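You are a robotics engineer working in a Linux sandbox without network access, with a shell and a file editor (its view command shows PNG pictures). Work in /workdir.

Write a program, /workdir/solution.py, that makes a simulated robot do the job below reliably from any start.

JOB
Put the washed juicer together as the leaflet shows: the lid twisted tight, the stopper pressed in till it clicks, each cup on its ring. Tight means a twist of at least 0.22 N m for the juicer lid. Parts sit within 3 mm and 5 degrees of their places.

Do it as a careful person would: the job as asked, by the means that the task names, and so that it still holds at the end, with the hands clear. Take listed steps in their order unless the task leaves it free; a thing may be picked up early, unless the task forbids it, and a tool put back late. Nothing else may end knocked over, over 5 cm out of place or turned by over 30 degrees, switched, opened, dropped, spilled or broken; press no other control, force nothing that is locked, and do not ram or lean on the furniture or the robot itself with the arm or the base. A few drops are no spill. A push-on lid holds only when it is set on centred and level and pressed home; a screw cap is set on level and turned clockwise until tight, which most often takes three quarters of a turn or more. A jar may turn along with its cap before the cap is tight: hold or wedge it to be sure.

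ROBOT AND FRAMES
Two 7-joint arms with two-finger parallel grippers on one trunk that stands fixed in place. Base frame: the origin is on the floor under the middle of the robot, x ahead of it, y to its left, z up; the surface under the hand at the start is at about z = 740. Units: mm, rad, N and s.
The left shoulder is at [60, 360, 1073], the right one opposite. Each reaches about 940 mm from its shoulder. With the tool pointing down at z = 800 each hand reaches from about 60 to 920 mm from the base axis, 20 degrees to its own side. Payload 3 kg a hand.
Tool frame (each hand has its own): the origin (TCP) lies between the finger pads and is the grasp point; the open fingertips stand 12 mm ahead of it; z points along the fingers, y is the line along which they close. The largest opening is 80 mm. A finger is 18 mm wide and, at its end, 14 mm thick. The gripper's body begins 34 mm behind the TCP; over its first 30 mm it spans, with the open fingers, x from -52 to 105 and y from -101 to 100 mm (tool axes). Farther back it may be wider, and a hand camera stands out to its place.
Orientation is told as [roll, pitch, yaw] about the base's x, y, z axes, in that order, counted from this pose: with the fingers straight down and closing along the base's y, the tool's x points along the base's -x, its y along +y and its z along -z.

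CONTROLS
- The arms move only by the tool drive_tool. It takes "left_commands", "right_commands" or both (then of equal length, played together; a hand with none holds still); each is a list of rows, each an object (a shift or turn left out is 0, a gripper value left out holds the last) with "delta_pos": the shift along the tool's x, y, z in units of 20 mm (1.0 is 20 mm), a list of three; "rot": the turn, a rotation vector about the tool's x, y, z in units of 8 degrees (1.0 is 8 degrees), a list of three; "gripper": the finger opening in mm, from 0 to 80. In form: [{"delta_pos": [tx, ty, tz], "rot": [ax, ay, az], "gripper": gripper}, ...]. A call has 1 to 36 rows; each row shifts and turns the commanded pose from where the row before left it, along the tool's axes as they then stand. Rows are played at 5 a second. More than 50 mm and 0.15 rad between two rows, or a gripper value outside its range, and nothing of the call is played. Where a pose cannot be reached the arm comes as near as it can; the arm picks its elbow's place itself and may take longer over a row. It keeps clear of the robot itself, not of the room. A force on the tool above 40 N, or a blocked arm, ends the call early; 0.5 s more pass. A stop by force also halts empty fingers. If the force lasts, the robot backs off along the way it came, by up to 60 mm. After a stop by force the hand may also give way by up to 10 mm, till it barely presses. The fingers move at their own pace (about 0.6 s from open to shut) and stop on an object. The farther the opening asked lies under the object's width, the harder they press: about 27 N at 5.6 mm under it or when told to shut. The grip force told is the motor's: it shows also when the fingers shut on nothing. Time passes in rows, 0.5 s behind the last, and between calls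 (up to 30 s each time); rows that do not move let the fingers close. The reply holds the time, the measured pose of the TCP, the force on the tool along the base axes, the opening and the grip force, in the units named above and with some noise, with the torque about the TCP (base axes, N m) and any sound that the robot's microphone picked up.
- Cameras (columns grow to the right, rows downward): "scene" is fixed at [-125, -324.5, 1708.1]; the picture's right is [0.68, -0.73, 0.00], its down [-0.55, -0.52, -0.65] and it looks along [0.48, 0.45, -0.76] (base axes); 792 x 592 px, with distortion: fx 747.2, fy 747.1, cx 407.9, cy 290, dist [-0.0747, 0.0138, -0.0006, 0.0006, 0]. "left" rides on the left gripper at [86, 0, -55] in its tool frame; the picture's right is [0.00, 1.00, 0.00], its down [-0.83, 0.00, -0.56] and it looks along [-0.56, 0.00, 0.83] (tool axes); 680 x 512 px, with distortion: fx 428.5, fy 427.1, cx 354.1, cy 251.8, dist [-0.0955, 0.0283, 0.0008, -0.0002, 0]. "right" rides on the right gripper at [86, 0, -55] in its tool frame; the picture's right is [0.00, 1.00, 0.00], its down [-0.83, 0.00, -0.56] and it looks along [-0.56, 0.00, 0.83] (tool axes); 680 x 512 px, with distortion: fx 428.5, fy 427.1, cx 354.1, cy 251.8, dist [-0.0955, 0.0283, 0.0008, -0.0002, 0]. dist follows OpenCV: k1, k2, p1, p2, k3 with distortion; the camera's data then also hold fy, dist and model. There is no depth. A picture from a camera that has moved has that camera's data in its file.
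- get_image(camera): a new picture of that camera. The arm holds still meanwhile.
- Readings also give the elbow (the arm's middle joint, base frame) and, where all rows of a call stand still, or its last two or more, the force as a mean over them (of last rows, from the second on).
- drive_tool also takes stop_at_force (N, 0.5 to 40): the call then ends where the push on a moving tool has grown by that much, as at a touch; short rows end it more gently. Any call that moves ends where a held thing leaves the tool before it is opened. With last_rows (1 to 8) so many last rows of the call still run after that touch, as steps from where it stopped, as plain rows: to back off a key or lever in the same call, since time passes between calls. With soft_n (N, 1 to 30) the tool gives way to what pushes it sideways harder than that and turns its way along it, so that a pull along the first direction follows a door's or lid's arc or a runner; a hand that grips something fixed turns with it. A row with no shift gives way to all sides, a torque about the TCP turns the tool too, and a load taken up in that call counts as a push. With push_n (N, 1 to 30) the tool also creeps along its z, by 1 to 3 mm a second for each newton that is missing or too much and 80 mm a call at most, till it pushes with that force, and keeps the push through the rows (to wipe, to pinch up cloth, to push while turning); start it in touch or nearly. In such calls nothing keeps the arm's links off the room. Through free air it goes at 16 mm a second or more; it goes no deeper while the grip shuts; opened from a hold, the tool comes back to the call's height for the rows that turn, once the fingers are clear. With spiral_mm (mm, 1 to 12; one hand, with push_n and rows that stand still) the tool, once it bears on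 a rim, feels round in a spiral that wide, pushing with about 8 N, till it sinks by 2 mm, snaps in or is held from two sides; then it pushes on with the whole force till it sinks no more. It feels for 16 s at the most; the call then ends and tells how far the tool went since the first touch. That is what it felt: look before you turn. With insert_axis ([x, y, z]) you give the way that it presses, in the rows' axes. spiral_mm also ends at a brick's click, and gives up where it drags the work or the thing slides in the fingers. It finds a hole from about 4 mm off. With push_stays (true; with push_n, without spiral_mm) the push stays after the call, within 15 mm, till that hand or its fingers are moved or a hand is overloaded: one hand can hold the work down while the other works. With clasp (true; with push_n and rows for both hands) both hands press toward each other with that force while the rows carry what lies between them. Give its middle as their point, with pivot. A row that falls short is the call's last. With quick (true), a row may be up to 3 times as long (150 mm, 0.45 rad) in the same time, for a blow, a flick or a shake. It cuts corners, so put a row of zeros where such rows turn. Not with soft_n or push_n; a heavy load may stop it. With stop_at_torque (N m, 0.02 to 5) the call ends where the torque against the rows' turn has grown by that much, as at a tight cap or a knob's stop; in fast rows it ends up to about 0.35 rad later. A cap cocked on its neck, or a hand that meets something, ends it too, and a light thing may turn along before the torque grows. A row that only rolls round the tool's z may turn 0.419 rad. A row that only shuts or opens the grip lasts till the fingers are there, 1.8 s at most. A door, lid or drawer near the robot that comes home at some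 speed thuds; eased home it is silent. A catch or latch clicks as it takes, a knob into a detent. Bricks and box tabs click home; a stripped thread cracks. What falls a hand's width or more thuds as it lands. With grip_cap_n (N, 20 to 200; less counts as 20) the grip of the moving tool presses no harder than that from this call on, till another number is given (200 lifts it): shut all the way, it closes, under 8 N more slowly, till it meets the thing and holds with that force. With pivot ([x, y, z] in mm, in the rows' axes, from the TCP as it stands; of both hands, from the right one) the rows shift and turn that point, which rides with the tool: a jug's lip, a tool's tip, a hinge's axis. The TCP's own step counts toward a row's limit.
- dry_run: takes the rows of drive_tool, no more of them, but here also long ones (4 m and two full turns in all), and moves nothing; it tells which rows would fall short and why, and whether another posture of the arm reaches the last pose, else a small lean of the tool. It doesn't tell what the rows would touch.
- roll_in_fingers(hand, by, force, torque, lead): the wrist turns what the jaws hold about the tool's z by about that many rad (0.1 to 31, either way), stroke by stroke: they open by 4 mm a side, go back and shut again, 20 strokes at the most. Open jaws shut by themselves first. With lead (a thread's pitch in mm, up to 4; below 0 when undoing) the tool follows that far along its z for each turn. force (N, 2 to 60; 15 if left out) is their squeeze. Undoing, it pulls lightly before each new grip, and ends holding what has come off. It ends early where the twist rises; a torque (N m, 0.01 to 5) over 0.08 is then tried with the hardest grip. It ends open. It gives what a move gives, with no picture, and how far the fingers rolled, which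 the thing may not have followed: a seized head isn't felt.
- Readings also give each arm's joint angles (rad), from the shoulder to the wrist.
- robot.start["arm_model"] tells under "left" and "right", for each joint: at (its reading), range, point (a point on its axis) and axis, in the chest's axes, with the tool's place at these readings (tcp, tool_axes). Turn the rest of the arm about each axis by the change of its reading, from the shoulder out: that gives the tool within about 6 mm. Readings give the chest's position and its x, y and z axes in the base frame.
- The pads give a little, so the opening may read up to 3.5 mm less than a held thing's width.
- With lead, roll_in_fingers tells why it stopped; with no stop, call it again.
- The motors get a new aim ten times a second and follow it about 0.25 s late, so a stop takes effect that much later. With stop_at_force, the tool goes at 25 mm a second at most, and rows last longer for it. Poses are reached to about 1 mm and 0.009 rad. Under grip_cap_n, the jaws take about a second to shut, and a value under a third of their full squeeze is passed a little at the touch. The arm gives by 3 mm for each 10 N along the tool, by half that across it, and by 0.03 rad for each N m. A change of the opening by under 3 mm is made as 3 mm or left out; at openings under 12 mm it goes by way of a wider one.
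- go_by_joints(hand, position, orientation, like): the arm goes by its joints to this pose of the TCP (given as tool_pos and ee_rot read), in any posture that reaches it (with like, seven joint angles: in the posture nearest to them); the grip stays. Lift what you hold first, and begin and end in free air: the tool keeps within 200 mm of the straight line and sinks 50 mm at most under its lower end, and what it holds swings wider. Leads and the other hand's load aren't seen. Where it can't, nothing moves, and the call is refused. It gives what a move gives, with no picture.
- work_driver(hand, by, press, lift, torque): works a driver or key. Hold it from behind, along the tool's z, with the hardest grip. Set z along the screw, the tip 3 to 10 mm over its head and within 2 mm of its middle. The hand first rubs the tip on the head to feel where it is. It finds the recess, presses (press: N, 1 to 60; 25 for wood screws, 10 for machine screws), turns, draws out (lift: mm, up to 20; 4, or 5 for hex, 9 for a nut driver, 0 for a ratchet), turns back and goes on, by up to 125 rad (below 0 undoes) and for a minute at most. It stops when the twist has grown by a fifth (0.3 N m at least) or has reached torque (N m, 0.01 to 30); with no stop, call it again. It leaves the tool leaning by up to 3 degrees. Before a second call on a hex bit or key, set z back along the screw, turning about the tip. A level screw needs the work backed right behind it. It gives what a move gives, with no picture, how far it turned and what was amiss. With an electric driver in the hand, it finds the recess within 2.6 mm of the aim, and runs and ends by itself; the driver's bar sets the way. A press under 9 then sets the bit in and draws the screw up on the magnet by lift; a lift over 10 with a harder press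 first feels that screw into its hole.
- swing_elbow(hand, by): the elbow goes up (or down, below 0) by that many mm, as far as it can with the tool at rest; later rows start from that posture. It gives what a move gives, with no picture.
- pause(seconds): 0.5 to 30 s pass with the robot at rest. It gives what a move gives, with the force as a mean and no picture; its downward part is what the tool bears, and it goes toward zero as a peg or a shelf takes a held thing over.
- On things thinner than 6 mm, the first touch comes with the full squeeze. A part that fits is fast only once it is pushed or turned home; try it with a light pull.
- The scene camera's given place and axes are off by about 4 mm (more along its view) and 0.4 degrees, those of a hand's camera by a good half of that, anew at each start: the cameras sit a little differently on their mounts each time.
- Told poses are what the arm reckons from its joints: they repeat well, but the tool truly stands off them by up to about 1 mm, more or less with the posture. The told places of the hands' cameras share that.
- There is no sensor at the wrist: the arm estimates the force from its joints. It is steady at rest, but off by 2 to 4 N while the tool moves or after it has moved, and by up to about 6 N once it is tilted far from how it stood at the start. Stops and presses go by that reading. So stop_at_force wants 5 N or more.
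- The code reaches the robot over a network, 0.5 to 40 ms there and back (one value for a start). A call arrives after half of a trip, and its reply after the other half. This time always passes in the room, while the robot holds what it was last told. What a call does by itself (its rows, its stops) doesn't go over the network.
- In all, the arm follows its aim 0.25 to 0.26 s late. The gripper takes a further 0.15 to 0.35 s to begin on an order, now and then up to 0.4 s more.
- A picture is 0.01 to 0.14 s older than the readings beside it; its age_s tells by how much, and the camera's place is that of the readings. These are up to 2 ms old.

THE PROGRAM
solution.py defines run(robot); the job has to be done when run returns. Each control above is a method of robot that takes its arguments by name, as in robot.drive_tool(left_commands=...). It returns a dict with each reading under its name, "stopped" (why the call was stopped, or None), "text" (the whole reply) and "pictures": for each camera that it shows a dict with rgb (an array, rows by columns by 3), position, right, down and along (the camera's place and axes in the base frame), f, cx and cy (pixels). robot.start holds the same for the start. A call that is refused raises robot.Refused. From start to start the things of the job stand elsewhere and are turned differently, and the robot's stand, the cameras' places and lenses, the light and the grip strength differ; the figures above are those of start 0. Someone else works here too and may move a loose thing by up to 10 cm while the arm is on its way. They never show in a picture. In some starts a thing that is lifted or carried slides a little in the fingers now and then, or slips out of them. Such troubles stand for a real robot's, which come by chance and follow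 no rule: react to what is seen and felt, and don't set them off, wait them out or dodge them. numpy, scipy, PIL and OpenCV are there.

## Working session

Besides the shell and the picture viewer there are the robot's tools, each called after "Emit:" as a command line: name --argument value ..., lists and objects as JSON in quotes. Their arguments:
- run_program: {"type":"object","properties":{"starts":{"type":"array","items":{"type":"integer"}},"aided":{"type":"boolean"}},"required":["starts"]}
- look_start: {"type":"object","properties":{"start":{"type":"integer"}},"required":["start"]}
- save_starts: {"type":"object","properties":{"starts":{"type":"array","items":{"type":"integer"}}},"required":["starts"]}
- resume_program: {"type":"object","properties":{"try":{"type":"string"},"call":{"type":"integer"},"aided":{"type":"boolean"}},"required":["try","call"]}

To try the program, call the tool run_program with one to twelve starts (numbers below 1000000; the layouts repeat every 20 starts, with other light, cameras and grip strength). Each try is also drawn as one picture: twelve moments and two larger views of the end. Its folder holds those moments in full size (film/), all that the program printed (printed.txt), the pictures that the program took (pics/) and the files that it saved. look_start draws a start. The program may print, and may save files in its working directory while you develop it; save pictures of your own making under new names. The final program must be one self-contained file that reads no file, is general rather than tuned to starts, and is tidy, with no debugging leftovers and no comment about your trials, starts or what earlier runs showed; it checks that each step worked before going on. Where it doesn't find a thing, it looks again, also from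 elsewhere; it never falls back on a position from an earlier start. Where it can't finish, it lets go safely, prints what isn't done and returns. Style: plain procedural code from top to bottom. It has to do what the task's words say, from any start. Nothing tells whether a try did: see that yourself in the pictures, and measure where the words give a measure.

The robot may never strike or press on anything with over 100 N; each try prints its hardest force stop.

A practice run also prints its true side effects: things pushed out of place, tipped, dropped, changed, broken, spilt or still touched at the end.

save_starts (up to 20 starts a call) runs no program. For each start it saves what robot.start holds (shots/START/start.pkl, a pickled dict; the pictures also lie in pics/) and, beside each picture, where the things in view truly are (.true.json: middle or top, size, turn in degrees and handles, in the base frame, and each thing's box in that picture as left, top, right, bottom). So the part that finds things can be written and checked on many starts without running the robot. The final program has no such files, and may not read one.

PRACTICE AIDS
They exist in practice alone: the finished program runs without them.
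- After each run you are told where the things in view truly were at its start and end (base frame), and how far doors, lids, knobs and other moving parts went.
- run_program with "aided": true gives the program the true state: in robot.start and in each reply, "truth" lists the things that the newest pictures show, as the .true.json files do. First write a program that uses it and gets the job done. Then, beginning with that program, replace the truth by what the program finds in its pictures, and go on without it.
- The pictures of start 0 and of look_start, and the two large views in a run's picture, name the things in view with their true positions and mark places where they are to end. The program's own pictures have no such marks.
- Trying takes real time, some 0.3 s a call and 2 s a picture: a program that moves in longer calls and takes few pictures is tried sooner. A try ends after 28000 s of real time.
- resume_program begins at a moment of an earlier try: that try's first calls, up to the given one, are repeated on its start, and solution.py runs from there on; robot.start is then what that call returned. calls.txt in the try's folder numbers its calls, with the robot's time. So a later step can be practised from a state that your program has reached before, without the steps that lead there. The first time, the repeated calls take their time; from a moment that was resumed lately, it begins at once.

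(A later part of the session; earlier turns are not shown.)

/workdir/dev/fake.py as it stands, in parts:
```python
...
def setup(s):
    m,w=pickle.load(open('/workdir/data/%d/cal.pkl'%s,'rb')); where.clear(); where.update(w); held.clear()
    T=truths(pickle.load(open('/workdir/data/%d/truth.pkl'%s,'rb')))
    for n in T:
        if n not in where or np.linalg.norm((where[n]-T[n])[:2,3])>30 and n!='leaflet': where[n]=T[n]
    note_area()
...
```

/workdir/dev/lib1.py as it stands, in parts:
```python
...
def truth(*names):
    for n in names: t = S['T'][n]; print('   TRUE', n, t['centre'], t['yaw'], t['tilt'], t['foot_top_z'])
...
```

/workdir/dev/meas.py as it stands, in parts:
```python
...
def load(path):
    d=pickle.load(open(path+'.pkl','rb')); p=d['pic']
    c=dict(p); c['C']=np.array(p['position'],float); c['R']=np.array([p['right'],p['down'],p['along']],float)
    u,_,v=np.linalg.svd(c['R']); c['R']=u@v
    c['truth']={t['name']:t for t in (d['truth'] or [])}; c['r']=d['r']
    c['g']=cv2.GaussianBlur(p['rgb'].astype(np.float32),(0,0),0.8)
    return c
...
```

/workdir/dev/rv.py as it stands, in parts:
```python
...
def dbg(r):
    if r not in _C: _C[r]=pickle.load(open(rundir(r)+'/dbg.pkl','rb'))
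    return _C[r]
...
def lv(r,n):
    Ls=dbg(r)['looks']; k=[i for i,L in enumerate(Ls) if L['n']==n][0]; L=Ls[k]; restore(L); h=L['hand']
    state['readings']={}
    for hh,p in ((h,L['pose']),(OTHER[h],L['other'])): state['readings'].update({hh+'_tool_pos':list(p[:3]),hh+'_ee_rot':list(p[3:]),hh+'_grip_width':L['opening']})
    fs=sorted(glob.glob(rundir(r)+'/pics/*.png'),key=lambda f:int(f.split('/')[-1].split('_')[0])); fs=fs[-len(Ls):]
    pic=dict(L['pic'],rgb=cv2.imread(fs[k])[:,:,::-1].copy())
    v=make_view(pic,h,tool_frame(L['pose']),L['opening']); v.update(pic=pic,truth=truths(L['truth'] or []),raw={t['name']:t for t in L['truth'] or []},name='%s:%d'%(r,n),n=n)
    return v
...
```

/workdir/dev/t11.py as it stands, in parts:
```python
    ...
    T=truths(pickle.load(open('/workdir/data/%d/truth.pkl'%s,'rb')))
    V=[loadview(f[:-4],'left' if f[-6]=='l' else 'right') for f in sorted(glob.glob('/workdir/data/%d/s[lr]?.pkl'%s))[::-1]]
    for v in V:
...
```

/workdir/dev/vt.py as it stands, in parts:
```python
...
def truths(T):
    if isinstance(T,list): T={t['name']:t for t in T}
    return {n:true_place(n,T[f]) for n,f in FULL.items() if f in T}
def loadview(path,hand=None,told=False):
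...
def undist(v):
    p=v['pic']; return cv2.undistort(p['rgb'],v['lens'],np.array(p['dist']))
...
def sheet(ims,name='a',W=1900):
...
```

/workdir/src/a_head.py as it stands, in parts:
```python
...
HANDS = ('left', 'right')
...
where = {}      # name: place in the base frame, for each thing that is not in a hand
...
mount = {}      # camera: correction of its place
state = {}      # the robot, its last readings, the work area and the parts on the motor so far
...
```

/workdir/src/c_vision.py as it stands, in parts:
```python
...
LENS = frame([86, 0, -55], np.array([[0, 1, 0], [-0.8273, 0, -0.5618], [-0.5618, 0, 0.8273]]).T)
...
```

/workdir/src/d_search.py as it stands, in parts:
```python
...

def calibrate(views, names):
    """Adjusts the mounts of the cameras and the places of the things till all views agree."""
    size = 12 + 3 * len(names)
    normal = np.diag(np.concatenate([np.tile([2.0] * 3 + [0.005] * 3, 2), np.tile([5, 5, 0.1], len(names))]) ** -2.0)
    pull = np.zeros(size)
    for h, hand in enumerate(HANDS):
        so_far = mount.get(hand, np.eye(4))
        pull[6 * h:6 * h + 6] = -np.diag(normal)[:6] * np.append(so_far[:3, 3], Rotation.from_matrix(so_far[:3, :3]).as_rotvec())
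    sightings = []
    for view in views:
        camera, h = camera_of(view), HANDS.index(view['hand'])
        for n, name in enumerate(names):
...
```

View /workdir/pics/a.png

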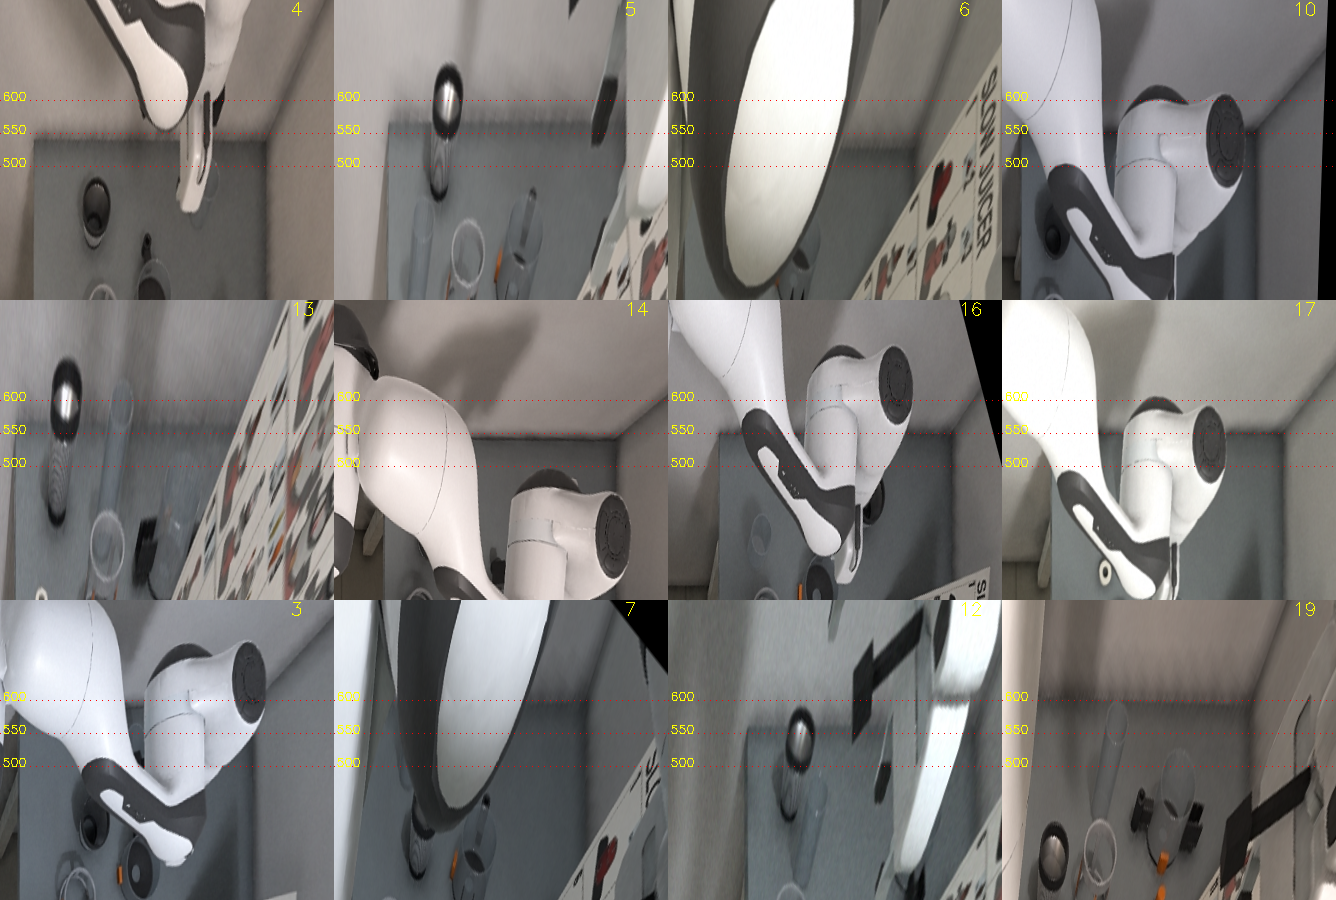

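```bash
cd /workdir; grep -nE '===== put_on (gate|juice)|!!!' runs/028_start66/log.txt | cut -c1-110; awk '$1>=272 && $1<=312' runs/028_start66/log.txt | cut -c1-150
```

```text
382: 289  422.9 ===== put_on gate cpu 121
459: 346  487.1 !!! lower the gate does not go on to its seat
549: 413  553.8 !!! lower the gate does not go on to its seat
798: 597  793.3 ===== put_on juice cup cpu 143
817: 613  819.4 !!! travel the left hand was stopped on its way
819: 614  821.1 !!! DROPPED juice cup
958: 729  962.0 !!! lower the juice cup does not go on to its seat
1054: 802 1039.5 !!! lower the juice cup does not go on to its seat
1152: 877 1118.2 !!! lower the juice cup does not go on to its seat
1249: 951 1195.6 !!! lower the juice cup does not go on to its seat
1347:1026 1273.6 !!! lower the juice cup does not go on to its seat
1443:1099 1350.3 !!! lower the juice cup does not go on to its seat
1539:1172 1427.8 !!! lower the juice cup does not go on to its seat
 272  394.4      . l 10 [526.6, -18.4, 959.4] [-0.1, 0.0, 49.9] F [1.2, -0.4, 0.9] Tz 0.11 w 69.9 0.1 el 49 
 273  394.4    fit lid q 0.50 moved [-1.2, -0.8, 0.1] yaw 0.0 tilt 0.0 ERR [-2.9, -3.2, -0.4] yaw 0.0 truetilt 0 age 0
 274  395.7      . l 1 [525.0, -18.8, 959.6] [0.4, 0.1, 49.8] F [0.8, -0.5, 0.4] Tz 0.07 w 69.9 0.0 el 49 
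 275  396.5      . l 1 [526.0, -19.4, 960.5] [-0.1, 0.0, 49.9] F [0.6, -0.2, -0.3] Tz 0.1 w 69.9 0.2 el 48 
 276  397.9      . l 1 [525.3, -20.0, 960.5] [-0.3, 0.0, 50.3] F [2.4, -1.0, -0.1] Tz 0.21 w 49.6 37.1 el 49 
 276  397.9 twist left
 277  401.6      . l 16 [524.7, -17.8, 960.0] [0.8, 0.4, -3.3] F [-2.6, 5.6, 3.9] Tz 0.07 w 49.6 37.1 el 63 
 278  405.4      . l 16 [527.0, -17.2, 959.3] [0.6, 0.2, -56.9] F [1.7, 4.5, 3.6] Tz 0.28 w 49.6 36.4 el 79 
 279  409.1      . l 16 [527.3, -17.7, 958.8] [0.0, 0.6, -110.8] F [3.0, 4.7, 5.8] Tz 0.43 w 49.6 36.6 el 105 
 280  411.4      . l 16 [526.7, -17.9, 958.2] [0.1, -0.3, -135.6] F [0.7, -1.0, 0.5] Tz 0.23 w 49.5 35.7 el 119 stopped in row 9 (left hand): the torq
 281  412.6      . l 3 [526.7, -18.2, 958.3] [0.1, -0.2, -136.0] F [1.1, -1.9, 1.1] Tz 0.17 w 49.5 35.8 el 119 
 282  413.7      . l 3 [526.8, -18.1, 958.2] [0.0, -0.2, -136.7] F [0.7, -0.8, 0.7] Tz 0.2 w 49.5 36.4 el 119 
 283  414.9      . l 3 [527.0, -17.9, 958.1] [0.0, -0.3, -137.6] F [2.1, 0.4, 0.8] Tz 0.2 w 49.5 36.3 el 120 
 284  416.0      . l 3 [527.1, -18.0, 958.1] [-0.1, -0.2, -138.2] F [-0.4, 1.7, 1.1] Tz 0.55 w 49.5 36.1 el 121 
 285  417.1      . l 3 [527.0, -17.6, 958.0] [0.1, -0.3, -138.3] F [0.6, 0.9, 0.9] Tz 0.79 w 49.5 36.4 el 121 
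 286  418.3      . l 3 [526.3, -18.2, 958.3] [0.0, 0.1, -135.1] F [-0.5, 0.0, 0.7] Tz 0.16 w 49.5 36.1 el 117 
 287  419.4      . l 1 [526.9, -18.2, 958.2] [0.0, 0.0, -135.1] F [1.2, -1.3, 0.3] Tz 0.15 w 69.5 0.1 el 118 
 288  422.9      . l 6 [526.4, -18.2, 1033.3] [0.0, 0.1, -135.0] F [1.6, -1.4, -0.5] Tz 0.08 w 69.5 0.1 el 96 
 288  422.9 check_seated left lid
 289  422.9    fit bowl q 0.38 moved [3.3, 1.2, -0.5] yaw 0.1 tilt 0.0 ERR [4.4, 2.1, -0.5] yaw -0.4 truetilt 0 age 0
 289  422.9    fit lid q 0.59 moved [0.1, 0.0, 0.2] yaw -0.0 tilt 0.3 ERR [5.1, 2.4, 0.7] yaw 0.0 truetilt 0 age 0
 289  422.9 ===== put_on gate cpu 121
 289  422.9 take gate ('right', (26.3, 27, 9, 0), -15, 0, 0)
 289  422.9 reach_for gate right
 289  422.9 travel left
 291  425.2      . l 0 [526.1, -18.2, 1033.6] [0.0, 0.0, -135.0] F [0.6, -1.5, -2.2] Tz 0.23 w 69.5 0.0 el 42 left hand out of reach, approached as fa
 292  431.1      . l 26 [479.0, 360.4, 1259.2] [-0.2, 0.0, 0.0] F [2.0, -0.6, -0.6] Tz 0.23 w 69.5 0.0 el 50 
 293  432.0      . r 1 [480.7, -358.8, 1261.7] [-0.2, -0.1, 0.2] F [0.2, 0.2, 1.7] Tz -0.08 w 47.6 0.1 el 3 
 293  432.0 travel right
 295  437.2      . r 23 [447.3, 224.7, 1017.9] [-0.1, -14.9, -14.2] F [0.6, 0.3, 1.8] Tz -0.03 w 47.6 0.0 el 52 
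 296  438.8      . r 5 [447.7, 224.3, 847.2] [-0.1, -15.0, -14.5] F [2.6, 1.4, 0.8] Tz -0.14 w 47.6 0.2 el 61 
 297  439.9      . r 0 [447.9, 223.9, 846.9] [0.0, -15.0, -14.4] F [2.6, 0.9, 0.8] Tz -0.2 w 47.6 0.1 el 37 right hand out of reach, approached as far
 298  439.9    fit gate q 0.87 moved [0.1, 0.3, 0.2] yaw -0.2 tilt 0.0 ERR [0.1, 2.0, 0.2] yaw -0.5 truetilt 0 age 0
 299  441.8      . r 2 [455.8, 221.9, 818.0] [-0.1, -15.0, -14.5] F [1.9, 1.5, 0.4] Tz 0.04 w 47.6 0.2 el 35 
 300  444.2      . r 9 [467.4, 220.6, 776.3] [0.0, -15.0, -14.4] F [1.8, 0.6, 2.2] Tz 0.05 w 47.6 0.0 el 32 
 301  444.2    fit gate q 0.78 moved [-0.1, -0.1, 0.3] yaw -0.1 tilt 0.0 ERR [-0.0, 1.8, 0.3] yaw -0.6 truetilt 0 age 0
 302  445.2      . r 1 [466.3, 219.2, 774.8] [0.0, -15.0, -14.9] F [1.8, 0.1, 2.1] Tz 0.14 w 47.6 0.1 el 32 
 303  445.9      . r 1 [466.3, 219.2, 774.7] [0.0, -15.0, -14.4] F [1.8, -0.1, 2.2] Tz 0.16 w 47.6 0.1 el 32 
 304  447.6      . r 3 [466.4, 219.2, 774.8] [0.0, -15.0, -14.4] F [1.9, -0.2, 2.2] Tz 0.16 w 24.7 37.8 el 32 
 305  448.8      . r 3 [467.4, 219.4, 805.0] [0.1, -15.1, -14.9] F [0.8, 0.9, 0.3] Tz -0.06 w 24.7 37.0 el 33 
 305  448.8 travel right
 307  454.6      . r 22 [532.3, -98.2, 1034.4] [-0.1, -15.1, 90.4] F [1.7, 1.6, 1.3] Tz 0.04 w 24.7 36.7 el 3 
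 308  455.8      . r 3 [533.2, -98.6, 933.5] [-0.1, -15.0, 90.7] F [1.0, 0.4, 4.0] Tz -0.02 w 24.7 36.8 el 13 
 308  455.8 line_up right gate
 309  455.8    fit gate q 0.61 moved [-0.9, -0.1, 1.0] yaw -1.2 tilt 0.5 ERR [0.1, -0.1, 0.7] yaw -1.8 truetilt 1 age 0
 309  455.8    fit bowl q 0.37 moved [-3.3, 0.4, -0.2] yaw -0.9 tilt 0.0 ERR [1.1, 2.6, -0.2] yaw -1.3 truetilt 0 age 0
 309  455.8 lower right gate
 310  456.9      . r 1 [529.0, -98.5, 931.6] [-0.3, -15.4, 91.3] F [1.5, 1.4, 2.3] Tz 0.05 w 24.7 37.0 el 13 
 311  458.6      . r 6 [528.8, -98.6, 904.2] [-0.3, -15.4, 91.3] F [2.3, 1.1, 1.3] Tz -0.04 w 24.7 36.7 el 18 
 311  458.6 line_up right gate
 312  458.6    fit gate q 0.57 moved [0.0, -0.0, -0.0] yaw -0.3 tilt 0.2 ERR [-0.3, 0.1, 0.4] yaw -2.5 truetilt 1 age 0
 312  458.6    fit bowl q 0.69 moved [-3.0, -0.5, -0.1] yaw 2.1 tilt 0.0 ERR [-2.0, 2.0, -0.1] yaw 0.7 truetilt 0 age 0
```

```bash
cd /workdir; grep -E 'search|fit|=====' runs/028_start66/log.txt | grep -v make_room | awk '$1<=272' | sed 's/truetilt.*//; s/moved.*ERR/ERR/' | cut -c1-110 | paste - - | column -t -s$'\t' | cut -c1-190; awk '$1>=312 && $1<=330' runs/028_start66/log.txt | cut -c1-150
```

```text
 312  458.6    fit gate q 0.57 moved [0.0, -0.0, -0.0] yaw -0.3 tilt 0.2 ERR [-0.3, 0.1, 0.4] yaw -2.5 truetilt 1 age 0
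 312  458.6    fit bowl q 0.69 moved [-3.0, -0.5, -0.1] yaw 2.1 tilt 0.0 ERR [-2.0, 2.0, -0.1] yaw 0.7 truetilt 0 age 0
 313  459.8      . r 1 [529.2, -98.4, 902.6] [-0.3, -15.4, 93.2] F [2.5, 0.4, 0.4] Tz 0.05 w 24.7 36.8 el 19 
 314  460.5      . r 1 [529.3, -98.4, 904.2] [-0.3, -15.4, 93.7] F [2.4, 0.2, 0.5] Tz 0.0 w 24.7 36.8 el 19 
 315  461.9      . r 4 [528.6, -98.6, 899.3] [-0.6, -15.8, 93.8] F [2.1, -0.9, 1.0] Tz 0.06 w 24.7 36.7 el 20 stopped in row 4 (right hand): the force
 316  462.7      . r 1 [528.7, -98.7, 903.2] [-0.6, -15.8, 93.8] F [2.6, 0.0, 0.8] Tz 0.03 w 24.7 36.7 el 19 
 316  462.7 line_up right gate
 317  462.7    fit gate q 0.61 moved [0.0, 0.0, -0.0] yaw 0.1 tilt 0.2 ERR [-0.3, 0.1, 0.4] yaw -2.0 truetilt 1 age 0
 317  462.7    fit bowl q 0.63 moved [-0.0, -0.0, -0.2] yaw 0.1 tilt 0.0 ERR [-2.0, 1.9, -0.2] yaw 0.8 truetilt 0 age 0
 318  463.9      . r 1 [529.7, -99.4, 904.3] [-0.6, -15.8, 93.8] F [2.1, -0.5, 0.7] Tz 0.0 w 24.7 37.5 el 19 
 319  464.6      . r 1 [528.8, -98.7, 904.3] [-0.4, -15.4, 93.2] F [1.3, -0.7, 0.8] Tz -0.02 w 24.7 36.8 el 19 
 320  466.1      . r 4 [528.9, -98.8, 899.3] [-0.6, -15.8, 93.8] F [0.3, 0.1, 1.6] Tz 0.02 w 24.7 37.2 el 21 stopped in row 4 (right hand): the force 
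 321  466.9      . r 1 [528.9, -99.1, 903.3] [-0.6, -15.8, 93.8] F [0.4, 0.5, 0.4] Tz 0.06 w 24.7 37.2 el 19 
 321  466.9 line_up right gate
 322  466.9    fit gate q 0.60 moved [0.0, -0.0, 0.0] yaw 0.3 tilt 0.1 ERR [-0.1, -0.3, 0.5] yaw -1.7 truetilt 1 age 0
 322  466.9    fit bowl q 0.65 moved [-0.1, -0.0, -0.2] yaw 0.4 tilt 0.0 ERR [-1.1, 1.9, -0.2] yaw 1.2 truetilt 0 age 0
 323  468.0      . r 1 [529.9, -99.5, 904.3] [-0.6, -15.8, 93.8] F [0.6, 0.6, 0.0] Tz 0.11 w 24.7 37.3 el 19 
 324  468.7      . r 1 [529.1, -100.3, 903.3] [-0.4, -15.5, 93.4] F [1.3, 1.6, 0.6] Tz 0.13 w 24.7 36.7 el 19 
 325  470.1      . r 4 [530.1, -99.9, 897.9] [-0.9, -15.9, 93.4] F [1.2, -0.5, 4.7] Tz -0.01 w 24.7 37.3 el 21 
 326  470.8      . r 1 [529.3, -99.4, 901.6] [-0.7, -15.9, 93.5] F [0.6, 0.3, 2.1] Tz 0.02 w 24.7 37.5 el 20 
 326  470.8 line_up right gate
 327  470.8    fit gate q 0.65 moved [-0.1, 0.0, -0.0] yaw 0.4 tilt 0.1 ERR [-0.7, -0.5, -0.2] yaw -1.6 truetilt 1 age 0
 327  470.8    fit bowl q 0.51 moved [-0.1, 0.4, -0.3] yaw 0.3 tilt 0.0 ERR [-1.3, 2.3, -0.3] yaw 0.5 truetilt 0 age 0
 328  472.0      . r 1 [530.3, -98.7, 904.4] [-0.7, -15.9, 94.0] F [0.3, -0.1, 2.3] Tz -0.01 w 24.7 37.4 el 20 
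 329  472.7      . r 1 [530.9, -98.3, 903.4] [-0.4, -15.5, 93.4] F [0.2, 0.5, 2.1] Tz -0.04 w 24.7 37.0 el 20 
 330  474.3      . r 4 [530.5, -98.6, 899.2] [-0.7, -15.9, 93.5] F [-0.6, 0.6, 2.5] Tz -0.09 w 24.7 37.5 el 21 stopped in row 4 (right hand): the forcbash: column: command not found
```

```bash
cd /workdir; grep -E 'search|fit' runs/028_start66/log.txt | awk '$1<=272' | sed -E 's/ +[0-9.]+ +(search|fit) / /; s/truetilt.*//; s/moved.*ERR//; s/\[[0-9.-]+, [0-9.-]+\] ERR//; s/yaw 0.0//' | tr -s ' ' | paste -s -d'|' | cut -c1-4200; python - <<'E'
import pickle,glob,numpy as np
from scipy.spatial.transform import Rotation as R
for f in sorted(glob.glob('/workdir/runs/028*/dbg.pkl')):
    m=pickle.load(open(f,'rb'))['snaps']['put_on bowl']['mount']
    print(f[14:25],[(m[h][:3,3].round(1).tolist(),np.degrees(R.from_matrix(m[h][:3,:3]).as_rotvec()).round(2).tolist()) for h in m])
E
```

```text
 52 motor q 0.44 [-0.6, 0.7, -0.2] yaw -2.1 | 52 leaflet q 0.59 [1.1, 1.1, 0.4] yaw -0.3 | 52 block q 0.67 [-0.2, 1.5, -1.4] yaw -0.4 | 52 hopper q 0.60 [-0.2, 0.7, -0.4] | 52 bowl q 0.46 [0.5, 2.4, -0.4] yaw 0.5 | 52 seal q 0.58 [-0.5, 2.7, 0.1] | 52 gate q 0.67 [0.8, 1.6, -1.2] yaw -2.5 | 52 stopper q 0.55 [-1.0, 1.9, -0.8] | 52 auger q 0.43 [-0.9, 2.3, -0.9] | 52 cage q 0.68 [0.1, 1.4, -0.3] | 52 strainer q 0.45 [1.8, -0.6, 0.1] | 52 lid q 0.52 [0.6, 1.2, -0.8] | 52 pulp cup q 0.54 [-0.7, 0.9, -0.2] | 52 pusher q 0.45 [-0.8, 1.4, -0.5] | 52 juice cup q 0.35 [-0.6, 3.3, 0.0] | 60 juice cup q 0.52 [1.3, 0.5, 0.1] | 67 gate q 0.86 [0.7, 1.8, -0.1] yaw -0.7 | 70 gate q 0.88 [0.5, 1.6, 0.0] yaw -0.5 | 78 gate q 0.80 [1.2, 0.7, -0.9] yaw -0.8 | 86 gate q 0.87 [0.0, 1.7, -0.0] yaw -0.4 | 93 bowl q 0.35 [-1.8, 3.5, 0.7] yaw 0.1 | 96 bowl q 0.51 [0.3, 1.3, -1.1] yaw 0.9 | 103 bowl q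 0.44 [-2.1, 0.4, -0.1] yaw 0.3 | 103 motor q 0.61 [-2.1, 1.6, 0.6] yaw -0.8 | 107 bowl q 0.41 [-2.0, 0.6, -1.0] yaw 0.2 | 107 motor q 0.24 [-2.4, 1.7, -0.4] yaw -1.0 | 114 motor q 0.52 [-2.2, 1.6, 0.8] yaw -0.8 | 114 bowl q 0.35 [-1.6, 2.0, -0.5] yaw -0.4 | 122 seal q 0.79 [1.1, 1.7, -0.2] | 125 seal q 0.79 [1.1, 2.1, 0.4] | 132 seal q 0.50 [2.3, 0.6, -1.3] | 132 motor q 0.58 [0.8, 0.8, 1.0] yaw -0.7 | 136 seal q 0.49 [2.7, 0.7, -1.2] | 136 motor q 0.57 [0.5, 1.1, 1.1] yaw -0.6 | 144 motor q 0.57 [0.4, 1.1, 1.1] yaw -0.6 | 144 seal q 0.78 [1.6, 1.3, -0.6] | 157 cage q 0.42 [1.3, 1.4, 0.2] | 160 cage q 0.60 [1.1, 1.7, 0.7] | 167 cage q 0.52 [0.8, 1.6, 0.2] | 167 bowl q 0.60 [0.2, 1.6, 0.2] yaw -0.1 | 171 cage q 0.55 [0.5, 2.2, -0.0] | 171 bowl q 0.68 [0.1, 1.5, 0.2] yaw 0.1 | 180 bowl q 0.64 [0.7, 1.2, 0.5] yaw -0.4 | 180 cage q 0.71 [0.6, 2.0, 0.1] | 187 strainer q 0.76 [-1.2, -3.3, 0.6] | 190 strainer q 0.59 [-2.0, -4.6, 0.4] | 197 strainer q 0.59 [-4.3, -0.7, 0.6] | 197 bowl q 0.54 [-2.2, -0.3, 0.2] yaw -0.3 | 201 strainer q 0.64 [-3.9, -0.2, 0.8] | 201 bowl q 0.50 [-3.3, -0.3, -0.0] | 208 bowl q 0.53 [-2.0, -0.1, 0.7] yaw -0.1 | 208 strainer q 0.69 [-2.1, -0.1, 0.8] | 215 auger q 0.62 [-0.0, 2.0, -0.1] | 218 auger q 0.48 [0.2, 2.0, -0.1] | 225 auger q 0.25 [0.7, 1.1, 0.2] | 225 motor q 0.64 [0.5, 0.5, 0.9] yaw -0.5 | 229 auger q 0.32 [0.8, 1.5, 0.4] | 229 motor q 0.63 [0.5, 1.0, 1.1] yaw -0.5 | 237 motor q 0.61 [0.5, 0.6, 1.0] yaw -0.5 | 237 auger q 0.62 [0.5, 1.2, -0.1] | 242 lid q 0.65 [0.7, 1.5, 0.9] | 245 lid q 0.72 [0.4, 1.5, 0.7] | 252 lid q 0.69 [-0.5, 1.0, 0.7] | 252 bowl q 0.47 [-1.6, 0.1, -0.1] yaw -2.4 | 256 lid q 0.67 [-0.4, 1.6, 0.0] | 256 bowl q 0.55 [1.6, 0.4, -0.0] yaw -0.5 | 264 bowl q 0.53 [1.2, 0.9, -0.6] yaw -0.5 | 264 lid q 0.65 [-0.3, 1.9, -0.0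] | 270 lid q 0.51 [-1.7, -2.4, -0.9] 
028_start61 [([-1.1, 1.0, -0.6], [-0.13, 0.11, -0.11]), ([0.4, -1.6, 2.6], [-0.12, -0.12, 0.05])]
028_start63 [([-1.5, 1.1, -2.7], [-0.18, -0.0, 0.21]), ([1.3, 1.7, -3.0], [0.06, -0.22, 0.03])]
028_start66 [([1.1, -3.7, -1.2], [-0.34, -0.02, -0.04]), ([1.0, 1.9, 2.3], [-0.19, -0.21, -0.16])]
028_start67 [([-1.2, 1.8, -2.3], [0.07, 0.14, 0.04]), ([0.2, 1.3, 3.1], [0.26, -0.09, -0.1])]
028_start69 [([0.8, 0.0, -1.0], [-0.09, -0.06, -0.25]), ([3.3, 2.0, -4.4], [-0.14, 0.2, 0.27])]
028_start70 [([-1.7, -0.9, 0.3], [-0.19, 0.1, 0.19]), ([1.8, 0.6, 1.6], [0.24, -0.11, -0.31])]
028_start71 [([-0.3, -1.3, -0.6], [0.21, 0.09, -0.06]), ([0.7, 0.1, -1.0], [0.07, -0.06, 0.05])]
028_start85 [([1.7, -2.3, -1.9], [-0.25, 0.2, -0.09]), ([2.4, 2.0, 2.1], [-0.27, -0.22, -0.09])]
```

```bash
cd /workdir/dev; cat rv.py; cat t15.py; for r in 69 70 71 67; do grep -A60 '===== put_on gate' ../runs/028_start$r/log.txt | grep -A2 -m3 line_up | grep fit | sed -E 's/truetilt.*//; s/moved.*ERR//' | tr -s ' ' | paste -s -d'|'; done;  awk '$1>=440 && $1<=470' ../runs/028_start66/log.txt | grep fit | sed -E 's/truetilt.*//; s/moved.*ERR//' | tr -s ' ' | paste -s -d'|'
```

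```text
"""views from a logged run"""
import vt
from vt import *
exec(''.join(open(f).read() for f in sorted(glob.glob('/workdir/src/[e-z]_*.py'))), vars(vt))
from vt import *
_C={}
def rundir(r): return glob.glob('/workdir/runs/%s*'%r)[0]
def dbg(r):
    if r not in _C: _C[r]=pickle.load(open(rundir(r)+'/dbg.pkl','rb'))
    return _C[r]
def restore(L):
    import copy
    where.clear(); where.update(copy.deepcopy(L['where'])); held.clear(); held.update(copy.deepcopy(L['held'])); mount.clear(); mount.update(L['mount']); state.update(copy.deepcopy(L['state']))
def lv(r,n):
    Ls=dbg(r)['looks']; k=[i for i,L in enumerate(Ls) if L['n']==n][0]; L=Ls[k]; restore(L); h=L['hand']
    state['readings']={}
    for hh,p in ((h,L['pose']),(OTHER[h],L['other'])): state['readings'].update({hh+'_tool_pos':list(p[:3]),hh+'_ee_rot':list(p[3:]),hh+'_grip_width':L['opening']})
    fs=sorted(glob.glob(rundir(r)+'/pics/*.png'),key=lambda f:int(f.split('/')[-1].split('_')[0])); fs=fs[-len(Ls):]
    pic=dict(L['pic'],rgb=cv2.imread(fs[k])[:,:,::-1].copy())
    v=make_view(pic,h,tool_frame(L['pose']),L['opening']); v.update(pic=pic,truth=truths(L['truth'] or []),raw={t['name']:t for t in L['truth'] or []},name='%s:%d'%(r,n),n=n)
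    return v
def show(v,name,size=460,place=None,**k):
    if place is None: place=v['tool']@held[v['hand']][1] if v['hand'] in held and held[v['hand']][0]==name else where[name]
    return draw(v,[(name,place)],surroundings(name),size,**k)
def plain(v,size=620):
    im=(255*(undist(v)/255.)**0.75).astype(np.uint8)[::-1,::-1,::-1]; im=cv2.resize(im,None,fx=size/680,fy=size/680); cv2.putText(im,v['name'],(3,14),0,0.5,(0,255,255),1); return im
from rv import *
def crop(v,p,half,size=380):
    px,d=project(v,np.array(p,float)); r=int(half*v['lens'][0,0]/d); im=(255*(undist(v)/255.)**0.75).astype(np.uint8)[:,:,::-1]
    im=cv2.getRectSubPix(im,(2*r,2*r),tuple(map(float,px))); im=cv2.resize(im,(size,size),interpolation=cv2.INTER_CUBIC)[::-1,::-1].copy(); cv2.putText(im,v['name'],(3,14),0,0.5,(0,0,255),1); return im
if __name__=='__main__':
    r,name,half=sys.argv[1],sys.argv[2],float(sys.argv[3]); ims=[]
    for n in sys.argv[4:]:
        v=lv(r,int(n)); ims.append(crop(v,v['raw'][FULL[name]]['centre'],half))
    sheet(ims,W=1560)

 334 490.0 fit gate q 0.70 [0.6, 1.2, 0.7] yaw -1.4 | 334 490.0 fit bowl q 0.50 [-0.1, -0.9, 0.6] yaw -0.1 | 338 493.6 fit gate q 0.76 [-0.1, 0.6, 0.9] yaw -0.5 | 338 493.6 fit bowl q 0.61 [-0.3, -0.7, 0.9] yaw -0.1 | 343 497.5 fit gate q 0.68 [0.5, -0.2, 1.2] yaw -0.3 | 343 497.5 fit bowl q 0.59 [0.6, -0.1, 1.2] yaw -0.2 
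 316 444.9 fit gate q 0.72 [-0.5, -0.8, 0.9] yaw 1.4 | 316 444.9 fit bowl q 0.50 [1.1, 0.3, 0.0] yaw -0.1 | 320 448.5 fit gate q 0.74 [-0.3, -0.7, 0.2] yaw 1.5 | 320 448.5 fit bowl q 0.59 [-0.6, 0.5, -0.3] yaw 1.1 

 441 588.2 fit gate q 0.78 [-0.1, -0.4, 0.5] yaw 0.7 | 441 588.2 fit bowl q 0.50 [-1.3, 1.9, -0.6] yaw 0.7 | 445 591.9 fit gate q 0.70 [-1.0, -0.1, 1.0] yaw 0.5 | 445 591.9 fit bowl q 0.69 [-1.7, 1.9, -0.4] yaw 0.8 | 450 595.9 fit gate q 0.71 [-0.5, -0.4, 0.6] yaw 0.8 | 450 595.9 fit bowl q 0.71 [-1.6, 1.9, -0.6] yaw 0.8 | 455 599.8 fit gate q 0.72 [-0.4, -0.9, 0.4] yaw 0.7 | 455 599.8 fit bowl q 0.69 [-1.6, 1.5, -0.6] yaw 0.9 | 462 608.5 fit bowl q 0.45 [-1.0, 2.1, -0.6] yaw 1.1 | 462 608.5 fit gate q 0.76 [-0.6, -0.1, -0.1] yaw 0.5 | 470 626.9 fit stopper q 0.64 [1.9, -3.4, -0.4] yaw 0.0 
```

```bash
cd /workdir/dev; cat > t23.py <<'E'
from rv import *
ims=[]
for r,ns in (('028_start66',(6,9,30)),('028_start70',(6,30,33))):
    Ls=dbg(r)['looks']
    for k in (0,3,9):
        v=lv(r,Ls[k]['n']); im=(255*(undist(v)/255.)**0.6).astype(np.uint8)[:,:,::-1].copy()
        im=cv2.resize(im[330:,60:320],None,fx=2,fy=2,interpolation=cv2.INTER_CUBIC)
        p=((v['points']-[60,330])*2+0.5).round().astype(int); ok=(p>=0).all(1)&(p[:,0]<520)&(p[:,1]<364)
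        if k: im[p[ok,1],p[ok,0]]=(0,255,0)
        ims.append(im)
sheet(ims,W=1560)
E
python t23.py; cat vt.py | head -60; cat bias.py | head -40
```

```text
import sys, glob, pickle, time, os
import numpy as np, cv2
exec(''.join(open(f).read() for f in sorted(glob.glob('/workdir/src/[a-d]_*.py'))), globals())
FULL={'motor':'juicer motor','leaflet':'juicer leaflet','block':'stopper block','hopper':'feed hopper','bowl':'juicer bowl','seal':'shaft seal','gate':'pulp gate','stopper':'spout stopper','auger':'juicer auger','cage':'sweeper cage','strainer':'juice strainer','lid':'juicer lid','pulp cup':'pulp cup','pusher':'food pusher','juice cup':'juice cup'}
def true_place(n,t):
    T=upright([t['centre'][0],t['centre'][1],t['foot_top_z'][0]],t['yaw']*DEG)
    if n=='bowl': T[:3,3]=carry(T,np.array([2.7,3.3,0]))
    return T
def truths(T):
    if isinstance(T,list): T={t['name']:t for t in T}
    return {n:true_place(n,T[f]) for n,f in FULL.items() if f in T}
def loadview(path,hand=None,told=False):
    d=pickle.load(open(path+'.pkl','rb')); p=d['pic']; r=d['r'] or {}
    C=np.array(p['position'],float); R=np.array([p['right'],p['down'],p['along']],float); u,_,v=np.linalg.svd(R); cam=frame(C,(u@v).T)
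    if hand is None:
        hand=min(HANDS,key=lambda h:np.linalg.norm(np.array(r[h+'_tool_pos'])-C))
    if hand+'_tool_pos' in r and not told: tool=tool_frame(np.array(list(r[hand+'_tool_pos'])+list(r[hand+'_ee_rot'])))
    else: tool=cam@np.linalg.inv(LENS)
    v=make_view(p,hand,tool,r.get(hand+'_grip_width',80)); v['pic']=p; v['truth']=truths(d['truth'] or []); v['name']=path.split('/')[-1]; v['told']=cam; v['r']=r
    return v
def undist(v):
    p=v['pic']; return cv2.undistort(p['rgb'],v['lens'],np.array(p['dist']))
def draw(v,group,others=[],size=460,edges=True,gain=0.7,full=False):
    m=expected(v,group,others,np.zeros(3)); im=(255*(undist(v)/255.)**gain).astype(np.uint8)[:,:,::-1]
    pts=m['pixels']
    if len(pts)==0 or full: lo=np.zeros(2,int); hi=v['size']
    else: lo=np.maximum(pts.min(0)-14,0).astype(int); hi=np.minimum(pts.max(0)+14,v['size']).astype(int)
    k=size/max(hi-lo)
    im=cv2.resize(im[lo[1]:hi[1],lo[0]:hi[0]],None,fx=k,fy=k,interpolation=cv2.INTER_CUBIC)
    if edges:
        for p in ((v['points']-lo+.5)*k).astype(int):
            if 0<=p[0]<im.shape[1] and 0<=p[1]<im.shape[0]: im[p[1],p[0]]=(255,255,0)
    if len(pts):
        ap=misses(m,np.zeros((1,6)))[1][0]/m['slack']
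        for p,a in zip((pts-lo+.5)*k-.5,ap): cv2.circle(im,(int(p[0]*8),int(p[1]*8)),9,(0,255,0) if a<1.2 else (255,0,255),-1,cv2.LINE_AA,3)
    im=im[::-1,::-1].copy(); cv2.putText(im,v['name'],(3,14),0,0.5,(0,255,255),1)
    return im
def sheet(ims,name='a',W=1900):
    rows=[];cur=[];w=0
    for i in ims:
        if w+i.shape[1]>W and cur: rows.append(cur);cur=[];w=0
        cur.append(i);w+=i.shape[1]
    rows.append(cur)
    W=max(sum(i.shape[1] for i in r) for r in rows)
    out=np.zeros((sum(max(i.shape[0] for i in r) for r in rows),W,3),np.uint8);y=0
    for r in rows:
        x=0
        for i in r: out[y:y+i.shape[0],x:x+i.shape[1]]=i;x+=i.shape[1]
        y+=max(i.shape[0] for i in r)
    cv2.imwrite('/workdir/pics/'+name+'.png',out)
def mount0():
    m=pickle.load(open('/workdir/dev/mount0.pkl','rb'))
    for h in HANDS:
        a=np.array([m[h[0]+str(i)] for i in range(6)]); mount[h]=frame(a[:3],Rotation.from_rotvec(-a[3:]/1000).as_matrix())
"""bias of close fits, in (ahead, side, up) of the hand"""
from rv import *
import re
runs=sys.argv[1].split(','); only=sys.argv[2:]
D={}
for r in [os.path.basename(d) for x in runs for d in glob.glob('/workdir/runs/%s*'%x)]:
    if not os.path.exists(rundir(r)+'/dbg.pkl'): continue
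    L={l['n']:l for l in dbg(r)['looks']}
    for ln in open(rundir(r)+'/log.txt'):
        m=re.match(r'\s*(\d+)\s+\S+\s+fit ([a-z ]+) q (\S+) moved .* ERR (\[.*\]) yaw (\S+) truetilt (\d+) age 0',ln)
        if not m or int(m[1]) not in L: continue
        l=L[int(m[1])]; n=m[2]; e=np.array(eval(m[4]))@upright([0,0,0],l['pose'][5])[:3,:3]
        if only and n not in only: continue
        if l['hand'] in l['held'] and l['held'][l['hand']][0]==n: kind='load'
        elif n in l['state']['built']: kind='base'
        elif n in l['where'] and l['where'][n][2,3]>743: kind='seated'
        elif n in l['where']: kind='near' if l['pose'][2]-740-GRIPS[n]['z']<15 else 'far'
        else: continue
        if np.linalg.norm(e)<10: D.setdefault((n,kind),[]).append([*e,float(m[5]),float(m[3])])
for k in sorted(D):
    a=np.array(D[k]); print('%-10s %-6s n%3d mean'%(*k,len(a)),a.mean(0)[:4].round(1),'sd',a.std(0)[:4].round(1),'max',abs(a[:,:3]).max(0).round(1),'q min %.2f med %.2f'%(a[:,4].min(),np.median(a[:,4])))
```

View /workdir/pics/a.png

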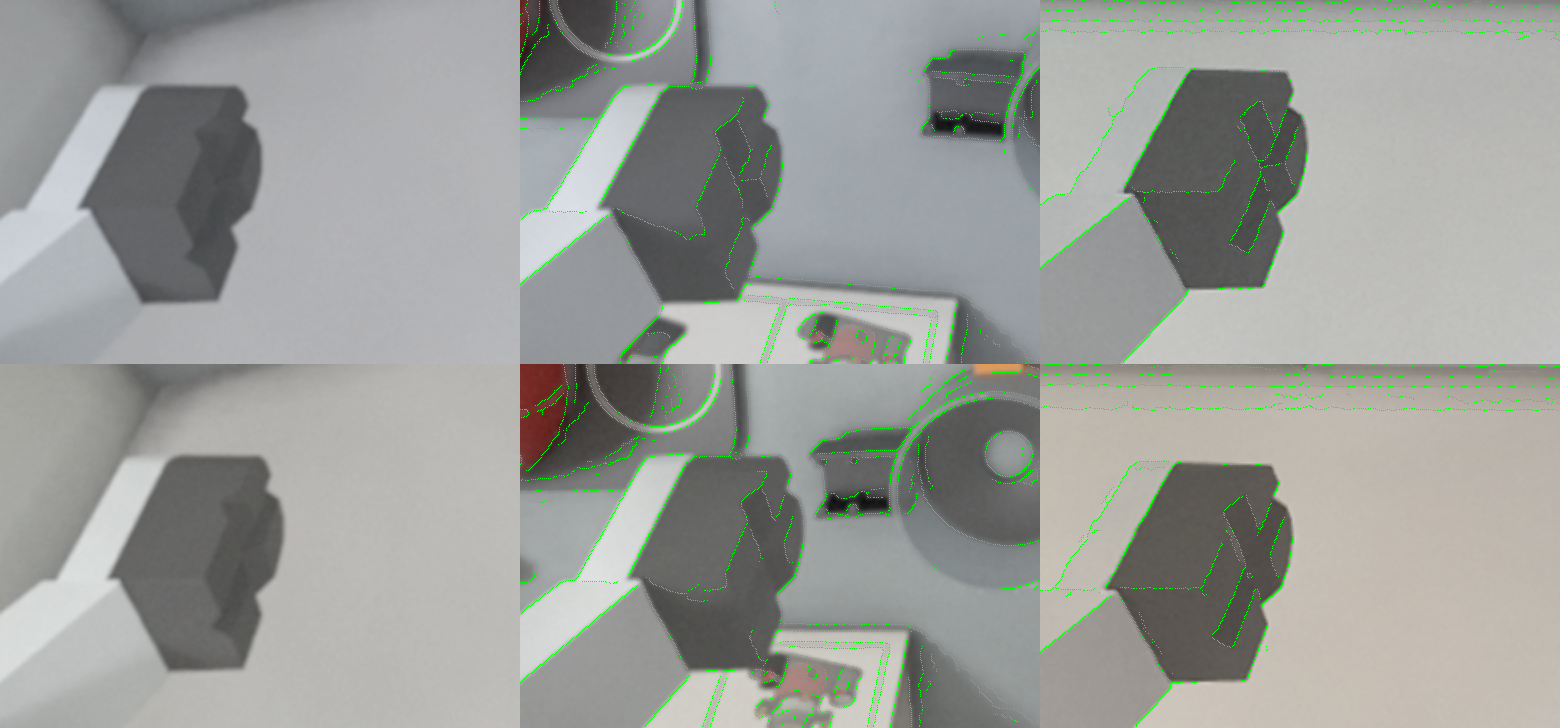

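```bash
cd /workdir/dev; export OMP_NUM_THREADS=1 OPENBLAS_NUM_THREADS=1; cat > t24.py <<'E'
"""mounts with and without truth; edge points near the pads"""
from vt import *
import re
src=open('/workdir/src/d_search.py').read(); src=src[src.index('def calibrate'):].replace('def calibrate','def caltrue').replace('[5, 5, 0.1]','[0.4, 0.4, 0.008]')
import vt; exec(src,vars(vt))
out={}
for s in map(int,sys.argv[2:]):
    state.clear(); mount.clear(); where.clear()
    V=[loadview(f[:-4],'left' if f[-6]=='l' else 'right') for f in sorted(glob.glob('/workdir/data/%d/s[lr]?.pkl'%s))[::-1]]
    T=truths(pickle.load(open('/workdir/data/%d/truth.pkl'%s,'rb')))
    for n in T: T[n][2,3]=740
    names=[n for n in T if n not in('leaflet','juice cup')]
    for it in range(3):
        where.update({n:T[n].copy() for n in T}); vt.caltrue(V,names if it else ['motor'])
    mt=dict(mount); mount.clear(); where.update({n:T[n].copy() for n in T})
    calibrate(V,['motor']); calibrate(V,names); calibrate(V,names); me=dict(mount)
    out[s]=dict(mt=mt,me=me,V=[dict(hand=v['hand'],lens=v['lens'],points=v['points'][v['points'][:,1]>330],opening=v['r'][v['hand']+'_grip_width']) for v in V])
    print(s,[((LENS@me[h]@np.linalg.inv(LENS@mt[h]))[:3,3]).round(1).tolist() for h in HANDS],flush=True)
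pickle.dump(out,open('/tmp/m%s.pkl'%sys.argv[1],'wb'))
E
(python t24.py a $(seq 20 29) > /tmp/a.txt 2>&1 &  python t24.py b $(seq 30 39) > /tmp/b.txt 2>&1; wait); cat /tmp/a.txt /tmp/b.txt
```

```text
20 [[0.1, -0.8, 0.1], [-0.0, -0.7, -0.1]]
21 [[-1.3, -1.8, -0.6], [-1.1, -1.9, -0.5]]
22 [[0.6, -1.4, 0.3], [0.5, -1.2, 0.2]]
23 [[0.0, -1.7, -0.0], [0.0, -1.8, -0.1]]
24 [[-0.5, -1.0, -0.2], [-0.4, -0.8, -0.1]]
25 [[0.2, -1.1, 0.1], [0.4, -1.0, 0.1]]
26 [[0.1, -0.3, -0.0], [0.2, -0.2, 0.1]]
27 [[-0.0, -0.6, -0.0], [0.0, -0.7, 0.0]]
28 [[0.8, -0.2, 0.5], [0.5, 0.0, 0.1]]
29 [[-0.1, -0.9, -0.0], [-0.1, -0.7, 0.0]]
30 [[-0.4, -0.2, -0.1], [-0.5, -0.0, -0.2]]
31 [[-0.2, -0.7, 0.0], [-0.4, -0.5, -0.1]]
32 [[0.8, -0.1, 0.2], [0.5, 0.1, 0.2]]
33 [[0.1, -1.5, -0.1], [0.2, -1.7, -0.0]]
34 [[0.4, 0.2, 0.1], [0.1, 0.4, 0.1]]
35 [[-0.1, -0.4, -0.3], [-0.0, -0.5, -0.1]]
36 [[0.5, -2.5, 0.1], [0.3, -2.3, 0.0]]
37 [[-0.5, -0.0, -0.2], [-0.8, -0.2, -0.4]]
38 [[0.2, 0.5, 0.2], [0.1, 0.7, 0.0]]
39 [[0.3, -0.5, 0.1], [0.4, -0.3, 0.2]]
```

```bash
cd /workdir/dev; export OMP_NUM_THREADS=1 OPENBLAS_NUM_THREADS=1; cat > t25.py <<'E'
from vt import *
D={**pickle.load(open('/tmp/ma.pkl','rb')),**pickle.load(open('/tmp/mb.pkl','rb'))}
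# edge points, back-projected on to the plane x=9 of the tool, with the truth-based mounts
k=14; im=np.zeros((2,50*k,40*k),np.float32)
for s,d in D.items():
    for v in d['V']:
        C=LENS@d['mt'][v['hand']]; r=np.c_[v['points'],np.ones(len(v['points']))]@np.linalg.inv(v['lens']).T@C[:3,:3].T
        p=C[:3,3]+r*((9-C[0,3])/r[:,0])[:,None]
        for i,sd in enumerate((1,-1)):
            y=sd*p[:,1]-40; z=p[:,2]; ok=(y>-10)&(y<29.9)&(z>-32)&(z<17.9)
            np.add.at(im[i],(((z[ok]+32)*k).astype(int),((y[ok]+10)*k).astype(int)),1)
im=np.clip(im/8,0,1); out=np.repeat((255*np.hstack(list(im))).astype(np.uint8)[...,None],3,2)
for i in(0,1):
    for y in range(-10,30,5): out[::4,i*40*k+(y+10)*k]=(0,0,255); cv2.putText(out,str(y),(i*40*k+(y+10)*k,12),0,0.4,(0,255,255))
for z in range(-30,18,5): out[(z+32)*k,::4]=(0,0,255); cv2.putText(out,str(z),(0,(z+32)*k),0,0.4,(0,255,255))
cv2.imwrite('/workdir/pics/a.png',out)
E
python t25.py
```

```text
(no output)
```

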